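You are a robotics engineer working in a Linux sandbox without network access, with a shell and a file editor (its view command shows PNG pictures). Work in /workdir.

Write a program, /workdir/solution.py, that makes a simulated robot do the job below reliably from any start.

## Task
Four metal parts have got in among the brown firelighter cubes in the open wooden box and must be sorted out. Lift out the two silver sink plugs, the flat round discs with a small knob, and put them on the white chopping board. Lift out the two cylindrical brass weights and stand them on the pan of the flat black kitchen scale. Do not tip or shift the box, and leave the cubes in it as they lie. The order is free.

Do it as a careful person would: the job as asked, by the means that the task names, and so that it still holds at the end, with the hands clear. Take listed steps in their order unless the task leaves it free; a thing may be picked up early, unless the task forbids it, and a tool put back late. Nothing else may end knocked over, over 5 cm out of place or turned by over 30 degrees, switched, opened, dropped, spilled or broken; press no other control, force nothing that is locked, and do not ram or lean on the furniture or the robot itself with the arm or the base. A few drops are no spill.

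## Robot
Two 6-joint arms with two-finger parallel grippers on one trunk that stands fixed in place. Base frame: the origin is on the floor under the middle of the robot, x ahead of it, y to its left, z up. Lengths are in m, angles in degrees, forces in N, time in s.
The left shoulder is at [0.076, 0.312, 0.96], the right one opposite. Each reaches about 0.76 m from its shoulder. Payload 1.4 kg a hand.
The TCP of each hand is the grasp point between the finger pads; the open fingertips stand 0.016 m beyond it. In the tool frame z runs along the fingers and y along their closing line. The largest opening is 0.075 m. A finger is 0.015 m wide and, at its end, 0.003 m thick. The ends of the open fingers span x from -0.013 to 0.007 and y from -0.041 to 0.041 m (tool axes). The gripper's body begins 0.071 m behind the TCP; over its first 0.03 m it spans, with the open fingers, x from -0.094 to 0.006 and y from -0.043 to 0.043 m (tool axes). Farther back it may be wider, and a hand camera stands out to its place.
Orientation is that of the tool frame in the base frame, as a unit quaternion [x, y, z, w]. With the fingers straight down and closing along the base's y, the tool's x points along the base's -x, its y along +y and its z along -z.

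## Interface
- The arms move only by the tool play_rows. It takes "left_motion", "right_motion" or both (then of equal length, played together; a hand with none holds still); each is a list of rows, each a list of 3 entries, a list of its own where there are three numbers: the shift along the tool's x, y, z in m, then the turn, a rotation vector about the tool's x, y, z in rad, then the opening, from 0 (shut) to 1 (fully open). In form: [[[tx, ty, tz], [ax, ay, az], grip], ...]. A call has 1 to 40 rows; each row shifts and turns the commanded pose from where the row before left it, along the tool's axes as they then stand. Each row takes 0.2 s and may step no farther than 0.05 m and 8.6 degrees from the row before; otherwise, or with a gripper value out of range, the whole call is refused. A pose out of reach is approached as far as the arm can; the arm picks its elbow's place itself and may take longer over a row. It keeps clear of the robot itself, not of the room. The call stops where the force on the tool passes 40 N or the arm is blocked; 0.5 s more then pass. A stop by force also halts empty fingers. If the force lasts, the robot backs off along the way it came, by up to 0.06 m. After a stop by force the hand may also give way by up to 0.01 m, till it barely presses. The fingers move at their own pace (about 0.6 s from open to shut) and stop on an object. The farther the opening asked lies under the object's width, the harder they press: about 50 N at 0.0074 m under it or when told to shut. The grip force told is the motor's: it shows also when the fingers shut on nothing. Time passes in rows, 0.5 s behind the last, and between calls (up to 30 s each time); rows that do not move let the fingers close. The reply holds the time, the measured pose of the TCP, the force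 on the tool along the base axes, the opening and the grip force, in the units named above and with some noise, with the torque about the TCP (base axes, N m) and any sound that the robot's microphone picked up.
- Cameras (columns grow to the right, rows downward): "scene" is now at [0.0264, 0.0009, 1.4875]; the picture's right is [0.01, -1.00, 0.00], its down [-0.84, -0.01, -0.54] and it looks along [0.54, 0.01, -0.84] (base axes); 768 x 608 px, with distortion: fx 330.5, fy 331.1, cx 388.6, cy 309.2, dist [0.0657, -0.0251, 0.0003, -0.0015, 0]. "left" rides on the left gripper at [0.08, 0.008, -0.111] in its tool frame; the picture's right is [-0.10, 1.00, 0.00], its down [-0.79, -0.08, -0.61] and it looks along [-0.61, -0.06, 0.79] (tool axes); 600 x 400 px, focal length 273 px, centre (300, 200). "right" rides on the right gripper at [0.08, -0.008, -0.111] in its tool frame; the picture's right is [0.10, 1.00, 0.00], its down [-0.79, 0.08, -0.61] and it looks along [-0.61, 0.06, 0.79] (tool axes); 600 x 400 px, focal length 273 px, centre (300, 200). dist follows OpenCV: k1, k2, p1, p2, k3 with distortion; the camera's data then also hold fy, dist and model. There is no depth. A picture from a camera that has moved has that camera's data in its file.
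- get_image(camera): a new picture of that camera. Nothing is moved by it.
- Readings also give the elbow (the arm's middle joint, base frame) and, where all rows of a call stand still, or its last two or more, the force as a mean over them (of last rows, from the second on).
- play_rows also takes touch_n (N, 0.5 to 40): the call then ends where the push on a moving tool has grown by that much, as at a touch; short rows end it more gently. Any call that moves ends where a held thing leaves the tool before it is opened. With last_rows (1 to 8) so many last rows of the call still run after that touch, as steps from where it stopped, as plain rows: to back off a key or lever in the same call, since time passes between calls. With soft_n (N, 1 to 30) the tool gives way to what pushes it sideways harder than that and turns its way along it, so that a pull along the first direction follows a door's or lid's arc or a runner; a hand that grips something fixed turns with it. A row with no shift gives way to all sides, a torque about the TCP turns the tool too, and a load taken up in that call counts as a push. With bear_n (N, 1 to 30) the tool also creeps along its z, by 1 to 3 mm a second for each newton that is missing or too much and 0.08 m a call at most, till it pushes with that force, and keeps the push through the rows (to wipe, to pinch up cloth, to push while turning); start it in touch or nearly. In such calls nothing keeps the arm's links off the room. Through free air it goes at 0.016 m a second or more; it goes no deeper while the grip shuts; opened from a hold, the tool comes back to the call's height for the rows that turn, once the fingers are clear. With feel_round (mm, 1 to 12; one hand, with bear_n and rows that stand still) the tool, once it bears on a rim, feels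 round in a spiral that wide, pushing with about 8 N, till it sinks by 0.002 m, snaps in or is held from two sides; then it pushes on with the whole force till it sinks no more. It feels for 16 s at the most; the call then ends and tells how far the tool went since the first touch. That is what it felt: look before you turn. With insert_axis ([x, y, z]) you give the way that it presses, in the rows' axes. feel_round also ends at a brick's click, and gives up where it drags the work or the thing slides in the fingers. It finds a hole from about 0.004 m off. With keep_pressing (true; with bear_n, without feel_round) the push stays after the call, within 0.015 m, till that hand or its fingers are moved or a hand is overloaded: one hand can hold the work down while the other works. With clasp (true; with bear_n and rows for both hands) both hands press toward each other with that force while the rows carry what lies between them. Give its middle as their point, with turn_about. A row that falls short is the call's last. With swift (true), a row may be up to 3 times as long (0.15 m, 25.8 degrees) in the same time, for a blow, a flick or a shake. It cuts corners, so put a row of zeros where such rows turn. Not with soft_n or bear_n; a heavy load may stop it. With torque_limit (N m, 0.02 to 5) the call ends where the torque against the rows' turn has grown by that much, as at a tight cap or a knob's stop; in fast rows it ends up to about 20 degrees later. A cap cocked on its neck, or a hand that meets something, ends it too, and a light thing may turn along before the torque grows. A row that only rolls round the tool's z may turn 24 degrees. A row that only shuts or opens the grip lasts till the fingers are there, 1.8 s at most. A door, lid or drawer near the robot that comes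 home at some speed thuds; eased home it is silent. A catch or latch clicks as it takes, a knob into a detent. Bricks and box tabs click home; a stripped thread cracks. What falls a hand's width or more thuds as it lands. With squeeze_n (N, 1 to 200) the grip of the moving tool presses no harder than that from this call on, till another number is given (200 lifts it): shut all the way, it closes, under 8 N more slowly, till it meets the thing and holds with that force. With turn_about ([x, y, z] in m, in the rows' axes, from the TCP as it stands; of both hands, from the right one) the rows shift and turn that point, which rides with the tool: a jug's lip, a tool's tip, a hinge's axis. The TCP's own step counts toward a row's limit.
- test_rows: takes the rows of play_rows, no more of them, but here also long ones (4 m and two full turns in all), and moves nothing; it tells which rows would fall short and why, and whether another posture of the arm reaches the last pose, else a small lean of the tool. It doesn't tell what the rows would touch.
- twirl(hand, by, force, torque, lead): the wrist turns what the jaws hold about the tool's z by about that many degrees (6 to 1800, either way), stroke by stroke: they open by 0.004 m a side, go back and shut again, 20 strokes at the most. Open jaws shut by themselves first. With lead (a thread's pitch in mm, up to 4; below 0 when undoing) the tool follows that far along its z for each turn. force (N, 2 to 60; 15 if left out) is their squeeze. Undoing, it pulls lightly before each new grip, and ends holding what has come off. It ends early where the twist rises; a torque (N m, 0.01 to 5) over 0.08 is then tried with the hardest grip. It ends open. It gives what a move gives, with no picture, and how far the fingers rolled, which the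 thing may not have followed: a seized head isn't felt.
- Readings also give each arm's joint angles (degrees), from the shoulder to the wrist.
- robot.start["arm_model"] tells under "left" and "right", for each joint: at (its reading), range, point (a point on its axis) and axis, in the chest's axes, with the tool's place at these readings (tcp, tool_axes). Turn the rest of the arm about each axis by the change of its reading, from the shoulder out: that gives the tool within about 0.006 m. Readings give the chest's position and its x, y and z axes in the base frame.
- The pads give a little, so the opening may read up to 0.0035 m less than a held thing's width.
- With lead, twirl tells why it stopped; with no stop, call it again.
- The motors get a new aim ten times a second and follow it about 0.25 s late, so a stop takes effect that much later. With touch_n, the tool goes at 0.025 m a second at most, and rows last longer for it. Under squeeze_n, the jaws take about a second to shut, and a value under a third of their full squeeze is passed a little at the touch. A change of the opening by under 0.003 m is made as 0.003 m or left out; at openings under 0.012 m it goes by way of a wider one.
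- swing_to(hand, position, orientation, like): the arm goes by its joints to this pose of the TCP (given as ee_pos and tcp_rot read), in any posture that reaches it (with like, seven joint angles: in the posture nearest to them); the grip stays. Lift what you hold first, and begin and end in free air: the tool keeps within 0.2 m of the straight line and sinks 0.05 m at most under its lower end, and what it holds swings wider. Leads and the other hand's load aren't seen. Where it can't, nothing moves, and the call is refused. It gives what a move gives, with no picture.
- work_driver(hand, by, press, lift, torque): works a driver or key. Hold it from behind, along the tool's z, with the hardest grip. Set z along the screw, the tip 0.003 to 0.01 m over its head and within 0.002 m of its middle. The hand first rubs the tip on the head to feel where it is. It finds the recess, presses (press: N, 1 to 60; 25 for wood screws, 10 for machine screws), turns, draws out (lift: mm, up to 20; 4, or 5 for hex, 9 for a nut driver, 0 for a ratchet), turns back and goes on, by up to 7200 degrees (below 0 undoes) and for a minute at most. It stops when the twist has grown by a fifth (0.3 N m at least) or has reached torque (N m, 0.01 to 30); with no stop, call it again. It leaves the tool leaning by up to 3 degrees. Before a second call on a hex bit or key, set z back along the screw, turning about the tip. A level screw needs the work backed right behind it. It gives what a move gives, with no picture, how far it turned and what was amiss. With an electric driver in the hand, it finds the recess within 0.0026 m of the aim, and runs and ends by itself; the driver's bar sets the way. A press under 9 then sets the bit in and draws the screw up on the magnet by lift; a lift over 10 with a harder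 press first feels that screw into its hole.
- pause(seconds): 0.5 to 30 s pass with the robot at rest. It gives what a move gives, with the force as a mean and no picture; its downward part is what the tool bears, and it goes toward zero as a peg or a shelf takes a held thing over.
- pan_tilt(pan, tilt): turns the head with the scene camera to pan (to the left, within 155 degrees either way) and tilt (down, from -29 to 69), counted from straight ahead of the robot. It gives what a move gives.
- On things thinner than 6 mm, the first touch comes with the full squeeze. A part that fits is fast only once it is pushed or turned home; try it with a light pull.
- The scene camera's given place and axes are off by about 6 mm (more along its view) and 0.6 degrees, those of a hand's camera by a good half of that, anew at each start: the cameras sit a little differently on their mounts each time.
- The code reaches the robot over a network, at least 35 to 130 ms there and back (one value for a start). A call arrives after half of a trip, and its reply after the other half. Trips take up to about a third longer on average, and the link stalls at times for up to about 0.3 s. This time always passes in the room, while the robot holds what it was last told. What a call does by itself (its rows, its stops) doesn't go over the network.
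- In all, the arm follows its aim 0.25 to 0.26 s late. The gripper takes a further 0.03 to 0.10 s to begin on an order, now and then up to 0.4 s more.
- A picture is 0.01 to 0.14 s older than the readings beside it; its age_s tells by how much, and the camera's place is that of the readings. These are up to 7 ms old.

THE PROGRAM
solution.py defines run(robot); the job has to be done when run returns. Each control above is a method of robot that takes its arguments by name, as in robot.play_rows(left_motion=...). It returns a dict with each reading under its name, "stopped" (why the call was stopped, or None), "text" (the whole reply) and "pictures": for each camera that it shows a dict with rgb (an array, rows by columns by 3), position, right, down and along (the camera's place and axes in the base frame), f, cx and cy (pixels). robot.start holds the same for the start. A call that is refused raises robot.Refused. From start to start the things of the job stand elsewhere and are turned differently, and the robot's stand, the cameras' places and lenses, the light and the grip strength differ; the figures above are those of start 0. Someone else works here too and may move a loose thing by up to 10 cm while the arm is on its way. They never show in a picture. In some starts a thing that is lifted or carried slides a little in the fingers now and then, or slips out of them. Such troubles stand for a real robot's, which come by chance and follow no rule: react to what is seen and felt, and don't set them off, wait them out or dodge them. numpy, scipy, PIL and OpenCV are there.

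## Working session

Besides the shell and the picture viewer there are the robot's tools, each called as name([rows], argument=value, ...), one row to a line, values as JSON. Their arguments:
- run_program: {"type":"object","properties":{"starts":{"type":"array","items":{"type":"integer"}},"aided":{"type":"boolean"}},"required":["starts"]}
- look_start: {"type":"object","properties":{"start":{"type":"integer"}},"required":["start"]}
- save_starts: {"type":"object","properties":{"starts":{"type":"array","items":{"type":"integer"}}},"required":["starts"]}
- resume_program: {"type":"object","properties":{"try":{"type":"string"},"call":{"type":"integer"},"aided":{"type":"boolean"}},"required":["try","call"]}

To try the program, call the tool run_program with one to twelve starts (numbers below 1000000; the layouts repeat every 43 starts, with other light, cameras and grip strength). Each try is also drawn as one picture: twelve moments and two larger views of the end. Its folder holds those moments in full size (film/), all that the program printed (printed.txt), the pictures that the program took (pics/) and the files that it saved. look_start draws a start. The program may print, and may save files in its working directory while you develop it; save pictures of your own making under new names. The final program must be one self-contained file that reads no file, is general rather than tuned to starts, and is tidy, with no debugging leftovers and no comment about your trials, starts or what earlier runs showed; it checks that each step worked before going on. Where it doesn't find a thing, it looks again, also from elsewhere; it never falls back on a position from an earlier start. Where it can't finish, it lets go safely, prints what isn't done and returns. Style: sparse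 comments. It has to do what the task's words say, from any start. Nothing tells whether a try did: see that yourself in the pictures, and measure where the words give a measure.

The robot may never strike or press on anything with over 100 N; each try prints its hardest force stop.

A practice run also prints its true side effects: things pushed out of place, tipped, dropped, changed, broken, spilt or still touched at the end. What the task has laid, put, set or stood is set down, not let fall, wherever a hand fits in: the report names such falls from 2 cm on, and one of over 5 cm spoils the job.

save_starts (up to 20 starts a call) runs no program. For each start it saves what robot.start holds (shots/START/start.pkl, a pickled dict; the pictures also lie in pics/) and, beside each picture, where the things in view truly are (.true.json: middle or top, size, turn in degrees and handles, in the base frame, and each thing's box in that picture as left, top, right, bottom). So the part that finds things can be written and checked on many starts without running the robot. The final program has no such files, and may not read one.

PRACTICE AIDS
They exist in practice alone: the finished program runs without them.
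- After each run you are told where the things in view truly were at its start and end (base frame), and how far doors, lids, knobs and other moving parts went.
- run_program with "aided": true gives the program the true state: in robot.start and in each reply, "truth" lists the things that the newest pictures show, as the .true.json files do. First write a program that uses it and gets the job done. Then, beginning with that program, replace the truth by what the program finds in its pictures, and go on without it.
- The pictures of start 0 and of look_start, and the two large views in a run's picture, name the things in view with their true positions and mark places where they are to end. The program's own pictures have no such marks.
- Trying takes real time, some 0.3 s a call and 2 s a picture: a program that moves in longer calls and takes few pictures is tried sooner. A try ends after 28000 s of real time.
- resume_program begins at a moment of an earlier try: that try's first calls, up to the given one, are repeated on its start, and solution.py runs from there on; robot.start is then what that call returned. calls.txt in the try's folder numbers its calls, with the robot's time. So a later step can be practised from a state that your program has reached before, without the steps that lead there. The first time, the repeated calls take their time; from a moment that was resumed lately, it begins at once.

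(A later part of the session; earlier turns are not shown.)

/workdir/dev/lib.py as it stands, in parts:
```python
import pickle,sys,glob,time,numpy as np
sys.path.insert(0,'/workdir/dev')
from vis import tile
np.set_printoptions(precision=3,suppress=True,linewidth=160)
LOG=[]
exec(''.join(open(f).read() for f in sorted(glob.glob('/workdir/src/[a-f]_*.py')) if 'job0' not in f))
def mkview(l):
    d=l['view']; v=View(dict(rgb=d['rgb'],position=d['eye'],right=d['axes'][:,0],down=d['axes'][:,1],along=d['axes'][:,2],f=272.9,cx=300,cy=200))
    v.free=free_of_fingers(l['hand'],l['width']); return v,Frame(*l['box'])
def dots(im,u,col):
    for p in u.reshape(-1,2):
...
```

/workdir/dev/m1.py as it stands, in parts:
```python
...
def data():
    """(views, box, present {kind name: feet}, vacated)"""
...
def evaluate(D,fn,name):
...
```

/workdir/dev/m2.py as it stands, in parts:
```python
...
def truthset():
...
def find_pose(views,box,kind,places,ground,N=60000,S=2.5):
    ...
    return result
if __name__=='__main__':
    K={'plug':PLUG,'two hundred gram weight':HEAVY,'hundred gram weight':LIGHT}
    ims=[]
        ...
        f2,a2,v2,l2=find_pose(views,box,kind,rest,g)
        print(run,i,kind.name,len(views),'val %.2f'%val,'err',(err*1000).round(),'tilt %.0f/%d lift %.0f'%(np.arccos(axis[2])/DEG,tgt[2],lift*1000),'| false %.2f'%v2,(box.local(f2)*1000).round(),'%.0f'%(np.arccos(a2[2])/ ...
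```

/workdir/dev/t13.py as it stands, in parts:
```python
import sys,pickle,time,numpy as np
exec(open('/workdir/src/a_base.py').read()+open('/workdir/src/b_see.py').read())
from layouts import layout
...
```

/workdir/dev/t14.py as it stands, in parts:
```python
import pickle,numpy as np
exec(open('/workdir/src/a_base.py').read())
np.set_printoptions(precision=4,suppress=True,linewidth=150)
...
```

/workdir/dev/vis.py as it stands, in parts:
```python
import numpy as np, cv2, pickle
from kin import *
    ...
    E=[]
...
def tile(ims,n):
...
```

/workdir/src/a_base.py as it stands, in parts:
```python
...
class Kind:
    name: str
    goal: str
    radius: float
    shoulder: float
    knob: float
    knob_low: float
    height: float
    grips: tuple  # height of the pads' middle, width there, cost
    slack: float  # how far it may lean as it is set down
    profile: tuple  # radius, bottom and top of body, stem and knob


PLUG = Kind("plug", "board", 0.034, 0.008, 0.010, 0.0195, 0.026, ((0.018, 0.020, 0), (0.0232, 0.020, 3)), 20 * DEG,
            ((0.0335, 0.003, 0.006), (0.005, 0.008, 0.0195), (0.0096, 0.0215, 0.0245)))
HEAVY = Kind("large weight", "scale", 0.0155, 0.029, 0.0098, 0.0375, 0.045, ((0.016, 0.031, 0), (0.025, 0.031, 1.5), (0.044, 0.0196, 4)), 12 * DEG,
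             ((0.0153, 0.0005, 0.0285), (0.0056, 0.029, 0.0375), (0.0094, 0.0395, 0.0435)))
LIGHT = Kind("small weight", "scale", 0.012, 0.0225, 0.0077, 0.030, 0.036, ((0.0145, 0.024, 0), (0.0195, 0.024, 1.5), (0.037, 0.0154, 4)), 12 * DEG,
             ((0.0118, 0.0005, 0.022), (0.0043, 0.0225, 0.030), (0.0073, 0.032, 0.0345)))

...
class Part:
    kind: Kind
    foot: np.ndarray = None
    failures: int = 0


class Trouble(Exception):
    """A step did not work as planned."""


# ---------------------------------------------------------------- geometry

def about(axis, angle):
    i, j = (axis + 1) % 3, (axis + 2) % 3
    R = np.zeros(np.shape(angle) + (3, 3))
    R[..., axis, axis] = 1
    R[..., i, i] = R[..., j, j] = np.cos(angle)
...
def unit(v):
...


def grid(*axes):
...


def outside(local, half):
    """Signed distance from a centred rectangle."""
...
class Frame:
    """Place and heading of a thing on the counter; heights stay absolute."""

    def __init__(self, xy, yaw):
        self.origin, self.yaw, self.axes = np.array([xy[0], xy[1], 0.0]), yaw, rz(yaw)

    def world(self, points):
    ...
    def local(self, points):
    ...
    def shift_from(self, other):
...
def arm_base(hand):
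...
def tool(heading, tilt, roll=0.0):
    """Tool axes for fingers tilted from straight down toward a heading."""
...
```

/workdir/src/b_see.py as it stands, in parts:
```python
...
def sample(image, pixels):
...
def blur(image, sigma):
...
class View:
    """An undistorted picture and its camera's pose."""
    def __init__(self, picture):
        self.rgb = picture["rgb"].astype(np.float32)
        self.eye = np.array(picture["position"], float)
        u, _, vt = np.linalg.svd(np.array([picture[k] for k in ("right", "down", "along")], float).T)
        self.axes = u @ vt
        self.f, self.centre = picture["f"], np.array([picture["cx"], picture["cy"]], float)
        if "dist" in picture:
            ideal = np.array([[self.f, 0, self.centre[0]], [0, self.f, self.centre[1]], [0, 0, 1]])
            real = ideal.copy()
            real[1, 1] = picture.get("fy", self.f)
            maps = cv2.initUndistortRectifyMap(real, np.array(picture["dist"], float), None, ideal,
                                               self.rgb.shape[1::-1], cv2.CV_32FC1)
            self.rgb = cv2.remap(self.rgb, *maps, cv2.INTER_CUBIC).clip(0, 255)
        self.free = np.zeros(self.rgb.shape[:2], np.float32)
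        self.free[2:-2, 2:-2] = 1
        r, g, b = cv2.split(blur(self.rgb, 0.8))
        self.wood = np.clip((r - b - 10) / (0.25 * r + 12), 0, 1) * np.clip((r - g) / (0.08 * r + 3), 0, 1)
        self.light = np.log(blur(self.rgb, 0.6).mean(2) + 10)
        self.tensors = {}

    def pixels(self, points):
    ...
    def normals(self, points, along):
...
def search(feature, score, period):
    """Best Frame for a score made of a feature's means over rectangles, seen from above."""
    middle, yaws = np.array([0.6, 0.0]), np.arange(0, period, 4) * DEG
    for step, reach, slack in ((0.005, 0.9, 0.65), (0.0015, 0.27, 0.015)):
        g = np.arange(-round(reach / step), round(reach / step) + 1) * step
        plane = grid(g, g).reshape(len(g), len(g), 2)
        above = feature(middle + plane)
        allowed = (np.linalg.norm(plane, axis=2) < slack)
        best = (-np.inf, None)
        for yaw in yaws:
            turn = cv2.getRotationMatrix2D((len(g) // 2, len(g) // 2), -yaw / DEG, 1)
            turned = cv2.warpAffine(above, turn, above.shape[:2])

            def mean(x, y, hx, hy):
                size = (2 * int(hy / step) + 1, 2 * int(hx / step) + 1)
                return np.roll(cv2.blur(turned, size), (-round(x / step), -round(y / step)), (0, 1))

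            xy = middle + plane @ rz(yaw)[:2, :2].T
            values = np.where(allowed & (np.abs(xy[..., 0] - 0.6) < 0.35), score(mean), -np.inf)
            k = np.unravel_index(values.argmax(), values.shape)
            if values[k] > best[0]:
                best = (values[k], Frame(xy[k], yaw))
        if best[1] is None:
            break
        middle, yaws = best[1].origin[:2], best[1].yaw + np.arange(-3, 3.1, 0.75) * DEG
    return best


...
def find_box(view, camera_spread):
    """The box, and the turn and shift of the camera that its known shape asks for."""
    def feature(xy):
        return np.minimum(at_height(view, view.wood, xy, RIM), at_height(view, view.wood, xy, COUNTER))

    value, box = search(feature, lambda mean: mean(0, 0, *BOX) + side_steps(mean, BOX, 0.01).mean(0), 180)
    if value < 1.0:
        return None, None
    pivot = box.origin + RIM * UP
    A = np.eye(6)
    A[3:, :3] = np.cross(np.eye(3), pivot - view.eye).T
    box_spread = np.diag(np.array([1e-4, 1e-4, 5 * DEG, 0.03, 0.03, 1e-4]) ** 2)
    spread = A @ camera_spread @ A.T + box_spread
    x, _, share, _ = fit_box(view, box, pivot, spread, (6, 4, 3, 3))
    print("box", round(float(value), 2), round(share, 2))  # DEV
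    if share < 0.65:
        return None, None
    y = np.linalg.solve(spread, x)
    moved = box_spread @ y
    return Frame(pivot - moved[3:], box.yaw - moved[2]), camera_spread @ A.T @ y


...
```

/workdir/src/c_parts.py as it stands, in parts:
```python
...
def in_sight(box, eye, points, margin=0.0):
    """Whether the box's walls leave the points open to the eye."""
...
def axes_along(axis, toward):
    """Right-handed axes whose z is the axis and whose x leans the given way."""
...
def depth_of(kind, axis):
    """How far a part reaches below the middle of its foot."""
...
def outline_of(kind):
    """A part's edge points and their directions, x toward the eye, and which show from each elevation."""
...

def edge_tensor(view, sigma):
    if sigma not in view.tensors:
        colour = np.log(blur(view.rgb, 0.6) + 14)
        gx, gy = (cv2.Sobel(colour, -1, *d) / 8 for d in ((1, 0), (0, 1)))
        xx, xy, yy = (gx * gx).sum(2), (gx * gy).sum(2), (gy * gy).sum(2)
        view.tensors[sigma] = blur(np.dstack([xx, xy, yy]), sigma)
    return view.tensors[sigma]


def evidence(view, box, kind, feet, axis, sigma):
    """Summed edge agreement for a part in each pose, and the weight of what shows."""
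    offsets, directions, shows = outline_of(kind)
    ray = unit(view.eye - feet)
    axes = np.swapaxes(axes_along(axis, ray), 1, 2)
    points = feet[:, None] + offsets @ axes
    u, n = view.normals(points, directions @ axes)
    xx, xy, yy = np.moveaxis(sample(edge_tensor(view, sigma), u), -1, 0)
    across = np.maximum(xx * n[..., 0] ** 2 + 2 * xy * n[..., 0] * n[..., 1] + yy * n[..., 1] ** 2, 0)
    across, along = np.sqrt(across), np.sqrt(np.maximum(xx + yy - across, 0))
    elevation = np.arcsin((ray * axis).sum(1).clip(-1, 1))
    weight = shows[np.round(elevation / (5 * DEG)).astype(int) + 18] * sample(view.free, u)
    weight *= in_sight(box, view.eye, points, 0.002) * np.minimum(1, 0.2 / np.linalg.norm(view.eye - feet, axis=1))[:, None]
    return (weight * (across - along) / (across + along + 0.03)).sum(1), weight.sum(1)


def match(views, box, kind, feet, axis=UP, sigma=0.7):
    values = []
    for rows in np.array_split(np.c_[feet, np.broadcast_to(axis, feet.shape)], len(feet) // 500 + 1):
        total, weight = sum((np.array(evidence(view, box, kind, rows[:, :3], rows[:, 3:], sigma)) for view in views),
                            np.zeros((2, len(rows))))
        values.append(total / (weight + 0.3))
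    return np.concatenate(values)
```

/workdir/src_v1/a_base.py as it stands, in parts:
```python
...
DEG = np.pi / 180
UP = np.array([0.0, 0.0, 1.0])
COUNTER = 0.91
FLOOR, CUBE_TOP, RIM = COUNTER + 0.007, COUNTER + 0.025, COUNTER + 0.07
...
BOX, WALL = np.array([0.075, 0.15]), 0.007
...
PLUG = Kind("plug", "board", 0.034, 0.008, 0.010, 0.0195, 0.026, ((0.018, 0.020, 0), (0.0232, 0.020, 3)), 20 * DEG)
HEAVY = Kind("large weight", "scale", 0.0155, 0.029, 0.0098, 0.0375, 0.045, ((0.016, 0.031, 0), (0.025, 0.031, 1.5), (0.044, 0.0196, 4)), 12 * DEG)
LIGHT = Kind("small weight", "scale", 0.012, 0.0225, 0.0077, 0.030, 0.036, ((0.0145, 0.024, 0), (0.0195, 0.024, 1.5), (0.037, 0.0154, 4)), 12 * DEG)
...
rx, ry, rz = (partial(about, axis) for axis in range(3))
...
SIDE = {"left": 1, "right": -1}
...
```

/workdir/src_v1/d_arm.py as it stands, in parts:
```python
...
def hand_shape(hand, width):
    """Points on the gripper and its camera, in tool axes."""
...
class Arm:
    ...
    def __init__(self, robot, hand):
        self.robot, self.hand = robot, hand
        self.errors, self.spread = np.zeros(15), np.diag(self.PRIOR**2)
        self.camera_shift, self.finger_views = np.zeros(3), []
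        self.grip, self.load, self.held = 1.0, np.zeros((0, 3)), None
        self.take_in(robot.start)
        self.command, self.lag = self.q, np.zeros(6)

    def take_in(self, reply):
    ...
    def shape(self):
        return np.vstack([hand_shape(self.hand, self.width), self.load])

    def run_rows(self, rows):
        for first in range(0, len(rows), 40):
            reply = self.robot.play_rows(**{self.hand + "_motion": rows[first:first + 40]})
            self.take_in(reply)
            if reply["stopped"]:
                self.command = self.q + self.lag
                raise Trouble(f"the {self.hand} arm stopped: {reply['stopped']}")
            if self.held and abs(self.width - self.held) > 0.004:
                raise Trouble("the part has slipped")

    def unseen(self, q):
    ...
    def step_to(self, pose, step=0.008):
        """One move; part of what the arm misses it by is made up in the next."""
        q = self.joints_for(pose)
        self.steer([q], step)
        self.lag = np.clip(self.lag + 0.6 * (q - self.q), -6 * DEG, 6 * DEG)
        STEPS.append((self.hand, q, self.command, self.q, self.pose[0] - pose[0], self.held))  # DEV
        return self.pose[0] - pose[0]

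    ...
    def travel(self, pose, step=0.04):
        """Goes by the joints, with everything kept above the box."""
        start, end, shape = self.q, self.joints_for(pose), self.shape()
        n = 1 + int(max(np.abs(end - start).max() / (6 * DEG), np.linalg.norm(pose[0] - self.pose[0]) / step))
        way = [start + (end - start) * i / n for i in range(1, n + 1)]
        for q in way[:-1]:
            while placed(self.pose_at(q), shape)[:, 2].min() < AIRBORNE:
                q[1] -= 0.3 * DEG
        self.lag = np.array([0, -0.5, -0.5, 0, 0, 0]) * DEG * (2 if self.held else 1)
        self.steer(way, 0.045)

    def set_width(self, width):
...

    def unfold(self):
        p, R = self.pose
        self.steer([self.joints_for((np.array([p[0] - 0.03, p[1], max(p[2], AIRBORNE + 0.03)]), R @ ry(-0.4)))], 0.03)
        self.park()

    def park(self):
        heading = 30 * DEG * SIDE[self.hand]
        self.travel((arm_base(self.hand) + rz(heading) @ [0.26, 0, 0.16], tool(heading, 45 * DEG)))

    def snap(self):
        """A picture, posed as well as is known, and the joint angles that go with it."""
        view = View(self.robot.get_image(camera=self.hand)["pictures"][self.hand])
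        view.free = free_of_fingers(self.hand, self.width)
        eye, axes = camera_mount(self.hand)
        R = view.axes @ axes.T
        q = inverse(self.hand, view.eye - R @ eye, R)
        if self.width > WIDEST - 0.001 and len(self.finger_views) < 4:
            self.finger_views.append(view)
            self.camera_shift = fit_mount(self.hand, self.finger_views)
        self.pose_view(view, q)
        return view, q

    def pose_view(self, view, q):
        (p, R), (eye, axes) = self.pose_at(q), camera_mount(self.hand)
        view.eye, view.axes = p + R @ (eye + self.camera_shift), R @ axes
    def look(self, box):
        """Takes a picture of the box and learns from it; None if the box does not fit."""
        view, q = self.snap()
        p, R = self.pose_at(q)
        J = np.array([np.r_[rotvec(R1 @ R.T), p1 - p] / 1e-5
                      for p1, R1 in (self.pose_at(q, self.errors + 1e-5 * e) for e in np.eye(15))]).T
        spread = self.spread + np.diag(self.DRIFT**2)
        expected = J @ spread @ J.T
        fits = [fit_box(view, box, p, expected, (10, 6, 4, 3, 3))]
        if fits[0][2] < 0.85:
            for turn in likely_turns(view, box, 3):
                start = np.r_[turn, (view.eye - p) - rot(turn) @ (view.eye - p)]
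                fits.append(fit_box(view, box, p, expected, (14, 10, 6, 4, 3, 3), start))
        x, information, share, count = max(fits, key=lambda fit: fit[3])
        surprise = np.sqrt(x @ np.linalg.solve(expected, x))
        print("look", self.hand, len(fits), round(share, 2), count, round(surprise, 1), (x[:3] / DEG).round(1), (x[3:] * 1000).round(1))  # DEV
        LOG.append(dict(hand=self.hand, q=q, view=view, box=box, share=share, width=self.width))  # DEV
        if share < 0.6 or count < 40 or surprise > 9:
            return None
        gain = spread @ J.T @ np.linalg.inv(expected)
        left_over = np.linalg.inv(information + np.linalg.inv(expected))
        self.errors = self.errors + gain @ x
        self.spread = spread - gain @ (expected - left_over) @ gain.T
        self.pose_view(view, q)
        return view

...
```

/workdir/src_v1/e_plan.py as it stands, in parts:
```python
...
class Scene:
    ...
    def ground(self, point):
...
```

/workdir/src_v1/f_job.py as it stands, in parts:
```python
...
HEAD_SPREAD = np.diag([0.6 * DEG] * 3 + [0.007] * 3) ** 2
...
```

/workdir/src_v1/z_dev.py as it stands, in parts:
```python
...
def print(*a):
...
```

View /workdir/v/a.png

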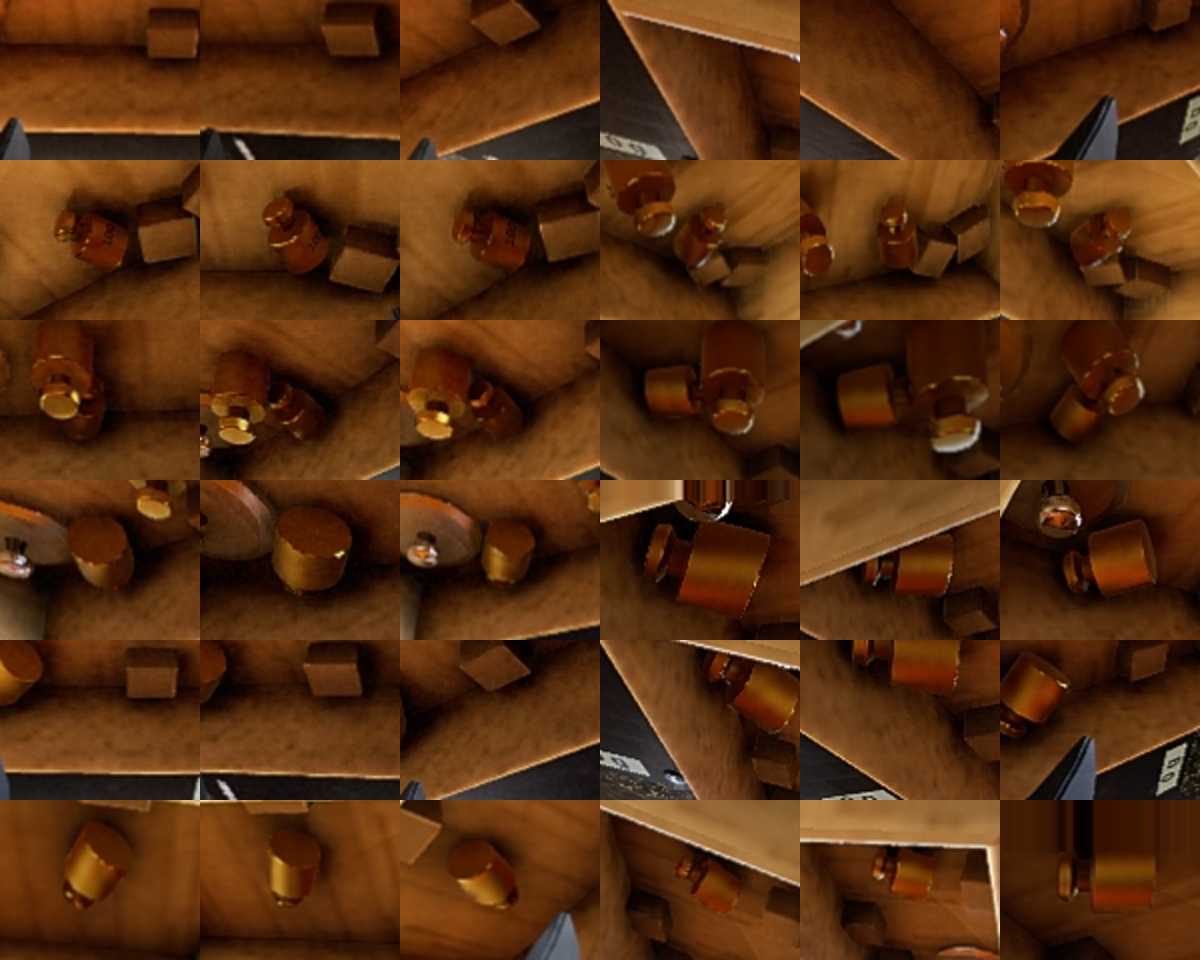

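```bash
cd /workdir/dev; cat > m4.py <<'E'
import m2
from m2 import *
import lib
P=dict(c=0.7,prior=0.1,soft=0.03,fore=1,chroma=0)
def evidence(view, box, kind, feet, axis, sigma):
    offsets, directions, shows = outline_of(kind)
    ray = unit(view.eye - feet)
    axes = np.swapaxes(axes_along(axis, ray), 1, 2)
    points = feet[:, None] + offsets @ axes
    along3=directions @ axes
    u, n = view.normals(points, along3)
    xx, xy, yy = np.moveaxis(sample(edge_tensor(view, sigma), u), -1, 0)
    across = np.maximum(xx * n[..., 0] ** 2 + 2 * xy * n[..., 0] * n[..., 1] + yy * n[..., 1] ** 2, 0)
    across, along = np.sqrt(across), np.sqrt(np.maximum(xx + yy - across, 0))
    elevation = np.arcsin((ray * axis).sum(1).clip(-1, 1))
    weight = shows[np.round(elevation / (5 * DEG)).astype(int) + 18] * sample(view.free, u)
    weight *= in_sight(box, view.eye, points, 0.002) * np.minimum(1, 0.2 / np.linalg.norm(view.eye - feet, axis=1))[:, None]
    if P['fore']: weight*=np.sqrt(1.001-(along3@ray[:,:,None])[...,0]**2)
    e=weight * (across - along) / (across + along + P['soft'])
    one=np.abs((e*(n[...,0]+1j*n[...,1])**2).sum(1))
    return e.sum(1)-P['c']*one, weight.sum(1)
def match(views, box, kind, feet, axis=UP, sigma=0.7):
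    values = []
    for rows in np.array_split(np.c_[feet, np.broadcast_to(axis, feet.shape)], len(feet) // 500 + 1):
        total, weight = sum((np.array(evidence(view, box, kind, rows[:, :3], rows[:, 3:], sigma)) for view in views),np.zeros((2, len(rows))))
        values.append(total / (weight + 0.2+P['prior']*len(views)))
    return np.concatenate(values)
m2.match=match
K={'plug':PLUG,'two hundred gram weight':HEAVY,'hundred gram weight':LIGHT}
def test(sel,N=60000):
    for run,i,l,V in truthset():
        if (run,i) not in sel: continue
        box=Frame(*l['box']); views=[mkview(m)[0] for m in V]; kind={k.name:k for k in K.values()}[l['kind']]
        T=[(K[t['name']],np.array(t['centre']),t['tilt']) for t in l['truth'] if t['name'] in K]
        xs,ys=np.arange(-0.06,0.125,0.002),np.arange(-0.135,0.135,0.002); places=box.world(grid(xs,ys,[0]))
        same=[t for t in T if t[0] is kind and outside(box.local(t[1]),BOX+0.05)<0]
        tgt=max(same,key=lambda t:t[2])
        for t in T:
            if t is not tgt: places=places[np.linalg.norm((places-t[1])[:,:2],axis=1)>t[0].radius+0.008]
        g=lambda p:np.where(outside(box.local(p),BOX)<0,FLOOR,COUNTER)
        foot,axis,val,lift=find_pose(views,box,kind,places,g,N)
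        err=foot+axis*kind.height/2-tgt[1]
        d=np.linalg.norm((places-tgt[1])[:,:2],axis=1)
        f1,a1,v1,l1=find_pose(views,box,kind,places[d<0.015],g,10000)
        f2,a2,v2,l2=find_pose(views,box,kind,places[d>kind.radius+0.02],g,N)
        print(run,i,kind.name[:5],'val %.2f'%val,'err',(err*1000).round(),'tilt %.0f/%d lift %.0f'%(np.arccos(axis[2])/DEG,tgt[2],lift*1000),'| local %.2f %.0f'%(v1,np.arccos(a1[2])/DEG),'| false %.2f'%v2,(box.local(f2)*1000).round(),'%.0f'%(np.arccos(a2[2])/DEG),flush=True)
SEL=[('14',45),('15',23),('16',23),('17',23),('17',34),('20',12),('21',12),('23',34),('21',34),('23',23)]
if __name__=='__main__':
    P.update(eval(sys.argv[1])); test(SEL)
E
python m4.py "{}" > /tmp/o1 & python m4.py "dict(c=1,prior=0.2)" > /tmp/o2; wait; cat /tmp/o1; echo; cat /tmp/o2
```

```text
14 45 small val 0.20 err [-4. -4. -1.] tilt 84/90 lift -2 | local 0.20 85 | false 0.16 [ 44.  82. 936.] 114
15 23 plug val 0.36 err [-10.  -1.  -3.] tilt 100/98 lift -1 | local 0.36 101 | false 0.15 [ 69. 109. 953.] 85
16 23 large val 0.25 err [-1.  7. -1.] tilt 3/0 lift -1 | local 0.25 2 | false 0.12 [ 19.  27. 961.] 135
17 23 plug val 0.26 err [  3. -10.  -0.] tilt 18/20 lift 4 | local 0.26 19 | false 0.12 [  74. -109.  945.] 98
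17 34 small val 0.17 err [ 15. -15.   1.] tilt 88/90 lift 0 | local 0.17 117 | false 0.17 [ 47. -43. 938.] 117
20 12 large val 0.24 err [ 1.  4. -1.] tilt 90/90 lift -2 | local 0.24 90 | false 0.12 [ 28. 100. 930.] 74
21 12 plug val 0.24 err [-11.   7.   3.] tilt 146/139 lift 5 | local 0.25 143 | false 0.11 [ 77. -14. 951.] 116
21 34 large val 0.16 err [-52.  52.  -8.] tilt 109/43 lift -2 | local 0.07 104 | false 0.15 [ 26.  41. 940.] 111
23 23 large val 0.12 err [-51. 137. -12.] tilt 120/20 lift -2 | local 0.07 13 | false 0.12 [ 31. 101. 929.] 66
23 34 small val 0.17 err [-3. -4.  0.] tilt 84/90 lift -1 | local 0.17 87 | false 0.14 [ 39.  95. 946.] 138

14 45 small val 0.16 err [-4. -4. -1.] tilt 86/90 lift -2 | local 0.16 85 | false 0.13 [ 37.  87. 941.] 122
15 23 plug val 0.29 err [-10.   0.  -2.] tilt 101/98 lift -0 | local 0.29 100 | false 0.11 [ 68. 108. 954.] 86
16 23 large val 0.19 err [-2.  8. -1.] tilt 3/0 lift -1 | local 0.19 3 | false 0.09 [ 50.  28. 947.] 118
17 23 plug val 0.20 err [  3. -10.  -1.] tilt 22/20 lift 1 | local 0.20 20 | false 0.08 [  79. -109.  942.] 115
17 34 small val 0.14 err [ 14. -16.   1.] tilt 88/90 lift 1 | local 0.13 118 | false 0.12 [ 43. -26. 929.] 91
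20 12 large val 0.19 err [ 1.  4. -1.] tilt 90/90 lift -2 | local 0.19 88 | false 0.10 [ 28.  99. 930.] 77
21 12 plug val 0.19 err [-11.   7.   4.] tilt 144/139 lift 6 | local 0.19 145 | false 0.10 [  8.  49. 949.] 141
21 34 large val 0.12 err [-53.  53.  -7.] tilt 110/43 lift -2 | local 0.05 92 | false 0.12 [ 24.  41. 940.] 111
23 23 large val 0.10 err [-51. 136. -11.] tilt 120/20 lift -1 | local 0.04 19 | false 0.10 [ 31. 100. 929.] 66
23 34 small val 0.14 err [-3. -5.  0.] tilt 88/90 lift -0 | local 0.14 88 | false 0.10 [ 39.  94. 945.] 137
```

```bash
cd /workdir/dev; cat > m5.py <<'E'
from m4 import *
import m4
def find_pose(views,old,box,kind,places,ground,N=60000,S=2.5):
    rng=np.random.default_rng(0)
    rests=np.array([0,139,180] if kind is PLUG else [0,90])*DEG
    tilt=np.where(rng.random(N)<0.6,rng.choice(rests[[0,1,1,1]],N),np.arccos(rng.uniform(-1,1,N)))
    axis=(rz(rng.uniform(0,2*np.pi,N))@ry(tilt))[:,:,2]
    poses=np.c_[places[rng.integers(len(places),size=N),:2]+rng.normal(0,0.002,(N,2)),rng.exponential(0.003,N),axis]
    for k,(keep,sigma,spread) in enumerate(((1500,S,1),(600,S,1),(300,1.6,0.7),(150,1.6,0.5),(80,0.7,0.4),(40,0.7,0.3),(20,0.7,0.2),(10,0.7,0.1))):
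        axis=poses[:,3:]=unit(poses[:,3:]); poses[:,2]=poses[:,2].clip(-0.002,0.03)
        feet=poses[:,:3]-axis*[1,1,0]*kind.height/2
        feet[:,2]+=ground(poses[:,:3])+depth_of(kind,axis)
        value=match(views,box,kind,feet,axis,sigma)
        if k and P['old']: value-=P['old']*np.maximum(match(old,box,kind,feet,axis,sigma),0)
        odd=np.abs(np.arccos(axis[:,2:])-rests).min(1)/(20*DEG)+np.maximum(poses[:,2],0)/0.015
        value-=P['odd']*np.minimum(odd,1)
        if P['chroma'] and kind is not PLUG:
            t=w=0
            for v in views:
                if not hasattr(v,'sat'):
                    im=blur(v.rgb,2); v.sat=np.log(im[...,0]+8)-np.log(im[...,2]+8)
                    pts=box.world(grid(np.linspace(-.06,.06,9),np.linspace(-.13,.13,15),[FLOOR])); ok=in_sight(box,v.eye,pts)&(sample(v.free,v.pixels(pts))>.9)
                    v.sat-=np.median(sample(v.sat,v.pixels(pts[ok])))
                c=feet+axis*kind.shoulder/2; u=v.pixels(c); ww=sample(v.free,u)*in_sight(box,v.eye,c)
                t=t+ww*sample(v.sat,u); w=w+ww
            sat=t/(w+0.1)
        else: sat=0*value
        value+=(P['chroma']>1)*0.15*np.clip(sat,-0.4,0.2)
        best=np.argsort(-value)[:keep]
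        result=feet[best[0]],axis[best[0]],value[best[0]],poses[best[0],2],sat[best[0]]
        poses=np.vstack([poses[best],np.tile(poses[best],(6,1))+rng.normal(0,spread,(6*keep,6))*[0.003,0.003,0.003,0.15,0.15,0.15]])
    return result
def test(sel,N=60000):
    for run,i,l,V in truthset():
        if (run,i) not in sel: continue
        L=pickle.load(open(f'/workdir/runs/021_start{run}/log.pkl','rb'))['looks']
        old=[mkview(m)[0] for m in L if m['hand'] in SIDE][:6]
        box=Frame(*l['box']); views=[mkview(m)[0] for m in V]; kind={k.name:k for k in K.values()}[l['kind']]
        T=[(K[t['name']],np.array(t['centre']),t['tilt']) for t in l['truth'] if t['name'] in K]
        xs,ys=np.arange(-0.06,0.125,0.002),np.arange(-0.135,0.135,0.002); places=box.world(grid(xs,ys,[0]))
        same=[t for t in T if t[0] is kind and outside(box.local(t[1]),BOX+0.05)<0]
        tgt=max(same,key=lambda t:t[2])
        for t in T:
            if t is not tgt: places=places[np.linalg.norm((places-t[1])[:,:2],axis=1)>t[0].radius+0.008]
        g=lambda p:np.where(outside(box.local(p),BOX)<0,FLOOR,COUNTER)
        foot,axis,val,lift,sat=find_pose(views,old,box,kind,places,g,N)
        err=foot+axis*kind.height/2-tgt[1]
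        d=np.linalg.norm((places-tgt[1])[:,:2],axis=1)
        f2,a2,v2,l2,s2=find_pose(views,old,box,kind,places[d>kind.radius+0.025],g,N)
        print(run,i,kind.name[:5],'val %.2f sat %.2f'%(val,sat),'err',(err*1000).round(),'tilt %.0f/%d lift %.0f'%(np.arccos(axis[2])/DEG,tgt[2],lift*1000),'| false %.2f sat %.2f'%(v2,s2),(box.local(f2)*1000).round(),'%.0f'%(np.arccos(a2[2])/DEG),flush=True)
if __name__=='__main__':
    P.update(old=0,odd=0.04); P.update(eval(sys.argv[1])); test(SEL)
E
python m5.py "dict(old=0.7,chroma=1)" > /tmp/o1 & python m5.py "dict(chroma=2)" > /tmp/o2; wait; cat /tmp/o1; echo; cat /tmp/o2
```

```text
14 45 small val 0.19 sat 0.61 err [-4. -4. -1.] tilt 87/90 lift -2 | false 0.14 sat -0.20 [ 45.  72. 928.] 91
15 23 plug val 0.32 sat 0.00 err [-10.  -0.  -2.] tilt 101/98 lift -1 | false 0.11 sat 0.00 [  5. 116. 942.] 141
16 23 large val 0.24 sat 0.32 err [-2.  6. -1.] tilt 1/0 lift 0 | false 0.08 sat -0.21 [ 20.  30. 930.] 90
17 23 plug val 0.22 sat 0.00 err [ -1. -13. -13.] tilt 170/20 lift -2 | false 0.08 sat 0.00 [-49. -32. 943.] 140
17 34 small val 0.16 sat 0.36 err [ 15. -15.   1.] tilt 88/90 lift 0 | false 0.15 sat -0.13 [ 40. 110. 930.] 92
20 12 large val 0.24 sat 0.72 err [ 1.  5. -1.] tilt 89/90 lift -2 | false 0.08 sat -0.07 [ 38.  50. 932.] 91
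21 12 plug val 0.23 sat 0.00 err [-10.   3.   1.] tilt 140/139 lift 2 | false 0.10 sat 0.00 [-38. -50. 944.] 138
21 34 large val 0.13 sat -0.53 err [-48. -81.  -7.] tilt 95/43 lift -1 | false 0.13 sat -0.54 [ 31. -86. 935.] 97
23 23 large val 0.09 sat -0.40 err [-141.    8.  -15.] tilt 89/20 lift -2 | false 0.09 sat -0.37 [-46. -52. 932.] 89
23 34 small val 0.15 sat 0.61 err [-3. -4. -0.] tilt 88/90 lift -1 | false 0.08 sat 0.00 [ 55.  50. 928.] 94

14 45 small val 0.22 sat 0.61 err [-4. -4. -1.] tilt 88/90 lift -2 | false 0.14 sat 0.88 [ 10. -33. 920.] 11
15 23 plug val 0.32 sat 0.00 err [-11.   1.  -1.] tilt 100/98 lift 1 | false 0.11 sat 0.00 [  0. 111. 945.] 140
16 23 large val 0.27 sat 0.33 err [-2.  6. -1.] tilt 2/0 lift -0 | false 0.13 sat 0.40 [-11.  14. 930.] 88
17 23 plug val 0.23 sat 0.00 err [ -0. -13. -13.] tilt 168/20 lift -2 | false 0.09 sat 0.00 [-49. -33. 942.] 139
17 34 small val 0.19 sat 0.38 err [ 15. -16.   1.] tilt 89/90 lift 0 | false 0.16 sat 0.22 [ 57. -29. 927.] 90
20 12 large val 0.26 sat 0.70 err [ 1.  4. -0.] tilt 90/90 lift -1 | false 0.10 sat -0.03 [ 42.  86. 930.] 90
21 12 plug val 0.23 sat 0.00 err [-10.   3.   1.] tilt 140/139 lift 2 | false 0.10 sat 0.00 [-29. -56. 941.] 139
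21 34 large val 0.13 sat 0.24 err [-59. 122.  -9.] tilt 90/43 lift -2 | false 0.13 sat 0.24 [  9.  99. 931.] 91
23 23 large val 0.12 sat 0.61 err [-88.  62. -16.] tilt 90/20 lift -2 | false 0.11 sat 0.56 [-14.  33. 930.] 89
23 34 small val 0.20 sat 0.63 err [-3. -3. -0.] tilt 88/90 lift -0 | false 0.10 sat -0.08 [ 47.  28. 927.] 90
```

```bash
cd /workdir; python - <<'E'
p='/workdir/src/c_parts.py'; s=open(p).read()
a=s.index('def edge_tensor(view, sigma):')
s=s[:a]+'''def edge_tensor(view, sigma):
    if sigma not in view.tensors:
        colour = np.log(blur(view.rgb, 0.6) + 14)
        gx, gy = (cv2.Sobel(colour, -1, *d) / 8 for d in ((1, 0), (0, 1)))
        view.tensors[sigma] = blur(np.dstack([(gx * gx).sum(2), (gx * gy).sum(2), (gy * gy).sum(2)]), sigma)
    return view.tensors[sigma]


def evidence(view, box, kind, feet, axis, sigma):
    """Summed agreement of the picture with a part in each pose, and the weight of what shows."""
    offsets, directions, shows = outline_of(kind)
    ray = unit(view.eye - feet)
    axes = np.swapaxes(axes_along(axis, ray), 1, 2)
    points, directions = feet[:, None] + offsets @ axes, directions @ axes
    u, n = view.normals(points, directions)
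    xx, xy, yy = np.moveaxis(sample(edge_tensor(view, sigma), u), -1, 0)
    across = np.maximum(xx * n[..., 0] ** 2 + 2 * xy * n[..., 0] * n[..., 1] + yy * n[..., 1] ** 2, 0)
    across, along = np.sqrt(across), np.sqrt(np.maximum(xx + yy - across, 0))
    elevation = np.arcsin((ray * axis).sum(1).clip(-1, 1))
    weight = shows[np.round(elevation / (5 * DEG)).astype(int) + 18] * sample(view.free, u)
    weight *= in_sight(box, view.eye, points, 0.002) * np.sqrt(1.001 - (directions @ ray[..., None])[..., 0] ** 2)
    weight *= np.minimum(1, 0.2 / np.linalg.norm(view.eye - feet, axis=1))[:, None]
    votes = weight * (across - along) / (across + along + 0.03)
    one_sided = np.abs((votes * (n @ [1, 1j]) ** 2).sum(1))
    total, weight = votes.sum(1) - 0.7 * one_sided, weight.sum(1)
    if kind is not PLUG:  # brass is of a deeper colour than the box, the cubes of a paler one
        body = feet + axis * kind.shoulder / 2
        paler = np.clip(0.1 - sample(view.depth_of_colour, view.pixels(body)), 0, 0.4)
        total -= 0.25 * weight * paler * (outside(box.local(body), BOX) < 0)
    return total, weight


def match(views, box, kind, feet, axis=UP, sigma=0.7):
    values = []
    for rows in np.array_split(np.c_[feet, np.broadcast_to(axis, feet.shape)], len(feet) // 500 + 1):
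        total, weight = sum((np.array(evidence(view, box, kind, rows[:, :3], rows[:, 3:], sigma)) for view in views),
                            np.zeros((2, len(rows))))
        values.append(total / (weight + 0.2 + 0.08 * len(views)))
    return np.concatenate(values)


'''
open(p,'w').write(s)
p='/workdir/src/b_see.py'; s=open(p).read()
s=s.replace('''        self.tensors = {}
''','''        deep = blur(np.log((r + 8) / (b + 8)), 2)
        self.depth_of_colour = deep - np.median(np.r_[deep[self.wood > 0.9], 1]).astype(np.float32)
        self.tensors = {}
''')
open(p,'w').write(s)
E
cd dev; cat > m6.py <<'E'
import m1,lib
from m1 import *
D=data(); print(len(D))
evaluate(D,lib.match,'new')
E
python m6.py
```

```text
59
new | small T 0.18/0.20 F 0.03/0.08 ST 0.15/0.20 SF 0.04/0.05 | large T 0.16/0.20 F 0.03/0.08 ST 0.22/0.24 SF 0.04/0.07 | plug T 0.12/0.25 F 0.03/0.08 ST 0.10/0.21 SF 0.05/0.07
```

```bash
cd /workdir/dev; cat > t28.py <<'E'
from lib import *
import lib
OUT=[]
lib.print=lambda *a: OUT.append(a)
def hv(l):
    d=l['view']; return View(dict(rgb=d['rgb'],position=d['eye'],right=d['axes'][:,0],down=d['axes'][:,1],along=d['axes'][:,2],f=d['f'],cx=d['centre'][0],cy=d['centre'][1]))
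for r in sys.argv[1:]:
    L=pickle.load(open(f'/workdir/runs/{r}/log.pkl','rb'))['looks']
    S=[l for l in L if l['hand']=='scene']; ref=None; s=['','','']; t0=time.time()
    for l in S:
        v=hv(l); F=[]
        for k,fn in enumerate((lambda v:find_box(v,HEAD_SPREAD*1e-4)[0],find_board,find_scale)):
            OUT.clear(); f=fn(v); F.append(f)
            val=OUT[-1][-1] if OUT else 0
            s[k]+=f' {val:.2f}'+('/-' if f is None else '' if ref is None else f'/{f.shift_from(ref[k])*1000:.0f}')
        ref=ref or F
    print(r,'%.1f'%((time.time()-t0)/len(S))); print('\n'.join(s))
E
python t28.py 018_start{0,2,3,5} > /tmp/o1 & python t28.py 018_start{6,7,9,11} > /tmp/o2; wait; cat /tmp/o1 /tmp/o2
```

```text
018_start0 1.2
 0.99 0.94/0 0.99/0 0.81/0 0.99/0 0.00/- 0.99/0 0.78/0 0.99/0 0.99/0 0.99/0
 1.58 1.58/0 1.58/0 1.57/0 1.56/0 0.61/4 1.52/0 1.51/0 1.52/0 0.87/13 1.47/0
 2.66 2.63/1 2.58/1 2.49/1 2.59/1 1.09/220 2.58/1 0.80/593 2.56/1 2.54/1 2.55/2
018_start2 1.2
 1.00 0.94/0 1.00/0 0.87/1 1.00/0 0.00/- 1.00/0 0.00/- 1.00/0
 2.79 2.79/0 2.79/2 2.79/2 2.79/2 1.08/9 2.75/2 -0.12/- 2.71/2
 2.74 2.69/0 2.62/0 2.57/0 2.59/0 1.00/493 2.59/0 0.97/209 2.59/0
018_start3 1.2
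 0.99 0.95/0 1.00/0 0.81/0 1.00/0 0.99/0 1.00/0 0.00/- 0.99/0 0.99/0 0.99/0
 1.83 1.83/0 1.83/0 1.83/0 1.82/0 0.40/3 1.79/0 1.38/5 1.79/0 1.37/0 1.75/0
 2.78 2.63/1 2.67/3 2.60/0 2.66/0 2.64/2 2.63/0 0.72/312 2.65/3 2.65/3 2.63/3
018_start5 1.2
 1.00 0.96/0 1.00/0 0.84/0 1.00/0 1.00/0 1.00/0 0.00/- 0.99/0 1.00/0 1.00/0
 1.76 1.76/0 1.76/0 1.76/0 1.75/0 0.73/3 1.71/0 0.27/- 1.71/0 1.61/0 1.66/0
 2.65 2.56/0 2.56/3 2.52/0 2.55/0 2.55/0 2.52/1 0.60/- 2.60/0 2.55/3 2.57/0
018_start6 1.2
 0.98 0.98/0 0.98/0 0.00/- 0.99/0 0.93/0 0.98/0 0.73/0 0.99/0 0.99/0 0.99/0
 1.52 1.53/0 1.52/0 -0.03/- 1.47/0 1.48/0 1.47/0 1.47/0 1.47/0 1.32/2 1.42/0
 2.59 2.40/2 2.42/0 0.91/164 2.45/2 2.47/2 2.43/2 0.79/176 2.43/2 2.47/2 2.50/2
018_start7 1.2
 0.94 1.00/0 0.94/0 0.92/0 0.94/0 0.92/0 0.92/0 0.94/0 0.92/1
 1.43 0.64/2 1.39/2 0.74/2 1.38/2 1.38/0 1.38/0 0.95/2 1.35/2
 2.43 2.35/1 2.43/0 2.33/1 2.26/1 1.18/0 2.21/1 2.19/1 2.21/1
018_start9 1.2
 0.94 0.94/0 0.94/0 0.92/0 0.94/0 0.95/0 0.95/0 0.88/0 0.95/0
 2.12 1.24/1 2.08/1 1.08/2 2.07/1 1.67/1 2.03/1 0.56/223 2.03/1
 2.49 2.49/0 2.52/1 2.51/0 2.39/0 2.40/0 2.39/0 1.23/8 2.39/2
018_start11 1.2
 0.84 0.84/0 0.83/0 0.82/0 0.83/0 0.85/0 0.83/0 0.80/0 0.83/0
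 2.63 1.79/4 2.58/0 1.08/0 2.58/0 1.73/1 2.53/0 0.67/3 2.53/0
 2.26 2.26/0 2.26/0 2.25/0 2.18/0 2.10/3 2.12/0 1.30/4 2.16/0
```

```bash
cd /workdir; python - <<'E'
def sub(p,*pairs):
    s=open(p).read()
    for a,b in pairs:
        assert s.count(a)==1,(p,a,s.count(a))
        s=s.replace(a,b)
    open(p,'w').write(s)
sub('src/a_base.py',
('''    profile: tuple  # radius, bottom and top of body, stem and knob
''','''    profile: tuple  # radius, bottom and top of body, stem and knob
    rests: tuple  # tilts at which it comes to rest
'''),
("(0.0096, 0.0215, 0.0245)))","(0.0096, 0.0215, 0.0245)), (0, 18, 139))"),
("(0.0094, 0.0395, 0.0435)))","(0.0094, 0.0395, 0.0435)), (0, 90))"),
("(0.0073, 0.032, 0.0345)))","(0.0073, 0.032, 0.0345)), (0, 90))"),
('''    foot: np.ndarray = None
    failures: int = 0
''','''    foot: np.ndarray = None
    axis: np.ndarray = None
    seen: bool = False  # its pose has been seen since anything could change it
    laid: bool = False  # it was set down by hand
    failures: int = 0

    @property
    def upright(self):
        return self.axis[2] > 0.999

    @property
    def middle(self):
        return self.foot + self.axis * self.kind.height / 2
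'''),
('''    def __init__(self, xy, yaw):
        self.origin, self.yaw, self.axes = np.array([xy[0], xy[1], 0.0]), yaw, rz(yaw)
''','''    def __init__(self, xy, yaw, score=0.0):
        self.origin, self.yaw, self.axes, self.score = np.array([xy[0], xy[1], 0.0]), yaw, rz(yaw), score
'''))
sub('src/b_see.py',
("best = (values[k], Frame(xy[k], yaw))","best = (values[k], Frame(xy[k], yaw, values[k]))"),
("return Frame(pivot - moved[3:], box.yaw - moved[2]), camera","return Frame(pivot - moved[3:], box.yaw - moved[2], share), camera"),
('''        self.tensors = {}
''','''        self.tensors, self.fitted = {}, False
'''))
s=open('src/c_parts.py').read()
s+='''def find_upright(views, box, kind, feet):
    value = match(views, box, kind, feet)
    g = np.arange(-4, 5) * 0.0005
    feet = feet[value.argmax()] + grid(g, g, [0])
    value = match(views, box, kind, feet)
    return value.max(), feet[value.argmax()], UP


def find_fallen(views, box, kind, places):
    """The best pose of a part that lies anyhow above one of the places."""
    rng, n, rests = np.random.default_rng(0), 6000 + 8 * len(places), np.array(kind.rests) * DEG
    tilts = np.where(rng.random(n) < 0.6, rng.choice(rests[1:], n), np.arccos(rng.uniform(-1, 1, n)))
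    axis = (rz(rng.uniform(0, 2 * np.pi, n)) @ ry(tilts))[:, :, 2]
    poses = np.c_[places[rng.integers(len(places), size=n)], rng.exponential(0.003, n), axis]
    for keep, sigma, spread in ((1000, 2.5, 1), (500, 2.5, 1), (250, 1.6, 0.7), (120, 1.6, 0.5),
                                (60, 0.7, 0.4), (30, 0.7, 0.3), (15, 0.7, 0.15), (1, 0.7, 0)):
        poses[:, 3], poses[:, 4:] = poses[:, 3].clip(0, 0.03), unit(poses[:, 4:])
        lift, axis = poses[:, 3], poses[:, 4:]
        feet = poses[:, :3] - axis * [1, 1, 0] * kind.height / 2 + (lift + depth_of(kind, axis))[:, None] * UP
        odd = np.abs(np.arccos(axis[:, 2:]) - rests).min(1) / (20 * DEG) + lift / 0.015
        value = match(views, box, kind, feet, axis, sigma) - 0.04 * np.minimum(odd, 1)
        best = np.argsort(-value)[:keep]
        noise = rng.normal(0, spread, (6 * keep, 7)) * [0.003, 0.003, 0, 0.003, 0.15, 0.15, 0.15]
        poses = np.vstack([poses[best], np.tile(poses[best], (6, 1)) + noise])
    return value[best[0]], feet[best[0]], axis[best[0]]


def changed_places(before, after):
    """Middles of the patches in which two pictures of a resting camera differ."""
    change = np.abs(np.log(blur(after.rgb, 1) + 20) - np.log(blur(before.rgb, 1) + 20)).max(2)
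    _, _, stats, middles = cv2.connectedComponentsWithStats(cv2.dilate((change > 0.3).astype(np.uint8), np.ones((5, 5))))
    middles = middles[1:][stats[1:, cv2.CC_STAT_AREA] > 45]
    rays = np.c_[(middles - after.centre) / after.f, np.ones(len(middles))] @ after.axes.T
    return after.eye + rays * (COUNTER + 0.02 - after.eye[2]) / np.minimum(rays[:, 2:], -0.01)


'''
open('src/c_parts.py','w').write(s)
sub('src/d_arm.py',
('''        self.grip, self.load, self.held = 1.0, np.zeros((0, 3)), None
''','''        self.grip, self.load, self.route, self.parked = 1.0, None, [], False
'''),
('''        return np.vstack([hand_shape(self.hand, self.width), self.load])
''','''        return np.vstack([hand_shape(self.hand, self.width)] + ([self.load] if self.holding else []))

    @property
    def holding(self):
        return self.load is not None and self.width > 0.003
'''),
('''        for first in range(0, len(rows), 40):
            reply = self.robot.play_rows(**{self.hand + "_motion": rows[first:first + 40]})
            self.take_in(reply)
''','''        self.parked = False
        for first in range(0, len(rows), 40):
            try:
                reply = self.robot.play_rows(**{self.hand + "_motion": rows[first:first + 40]})
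            except self.robot.Refused as refusal:
                reply = dict(self.robot.pause(seconds=0.5), stopped=refusal)
            self.take_in(reply)
'''),
('''            if self.held and abs(self.width - self.held) > 0.004:
                raise Trouble("the part has slipped")
''','''            if self.load is not None and not self.holding:
                raise Trouble("the part has slipped out")
'''),
("self.pose[0] - pose[0], self.held))  # DEV","self.pose[0] - pose[0], self.holding))  # DEV"),
("(2 if self.held else 1)","(2 if self.holding else 1)"),
('''    def unfold(self):''','''    def withdraw(self):
        """Goes up what is left of the way it came down."""
        for pose in self.route[1:-1]:
            if pose[0][2] > self.pose[0][2]:
                self.step_to(pose)
        for pose in self.route[-1:]:
            self.step_to(pose)
        self.route = []

    def let_go(self, width):
        self.load, self.lag = None, np.zeros(6)
        self.set_width(width)

    def unfold(self):'''),
('''        self.travel((arm_base(self.hand) + rz(heading) @ [0.26, 0, 0.16], tool(heading, 45 * DEG)))
''','''        if not self.parked:
            self.withdraw()
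            self.travel((arm_base(self.hand) + rz(heading) @ [0.26, 0, 0.16], tool(heading, 45 * DEG)))
        self.parked = True
'''),
('''"""Takes a picture of the box and learns from it; None if the box does not fit."""''','''"""Takes a picture, and learns from it where the box shows well enough."""'''),
('''            return None
        gain''','''            return view
        gain'''),
('''        self.pose_view(view, q)
        return view

    def lookout''','''        self.pose_view(view, q)
        view.fitted = True
        return view

    def lookout'''))
E
grep -n "def ground" -A45 src/e_plan.py | head -5
```

```text
44:    def ground(self, point):
45-        for frame, half, top in ((self.box, BOX, FLOOR), (self.scale, SCALE, SCALE_TOP), (self.board, BOARD, BOARD_TOP)):
46-            if outside(frame.local(point), half) < 0:
47-                return top
48-        return COUNTER
```

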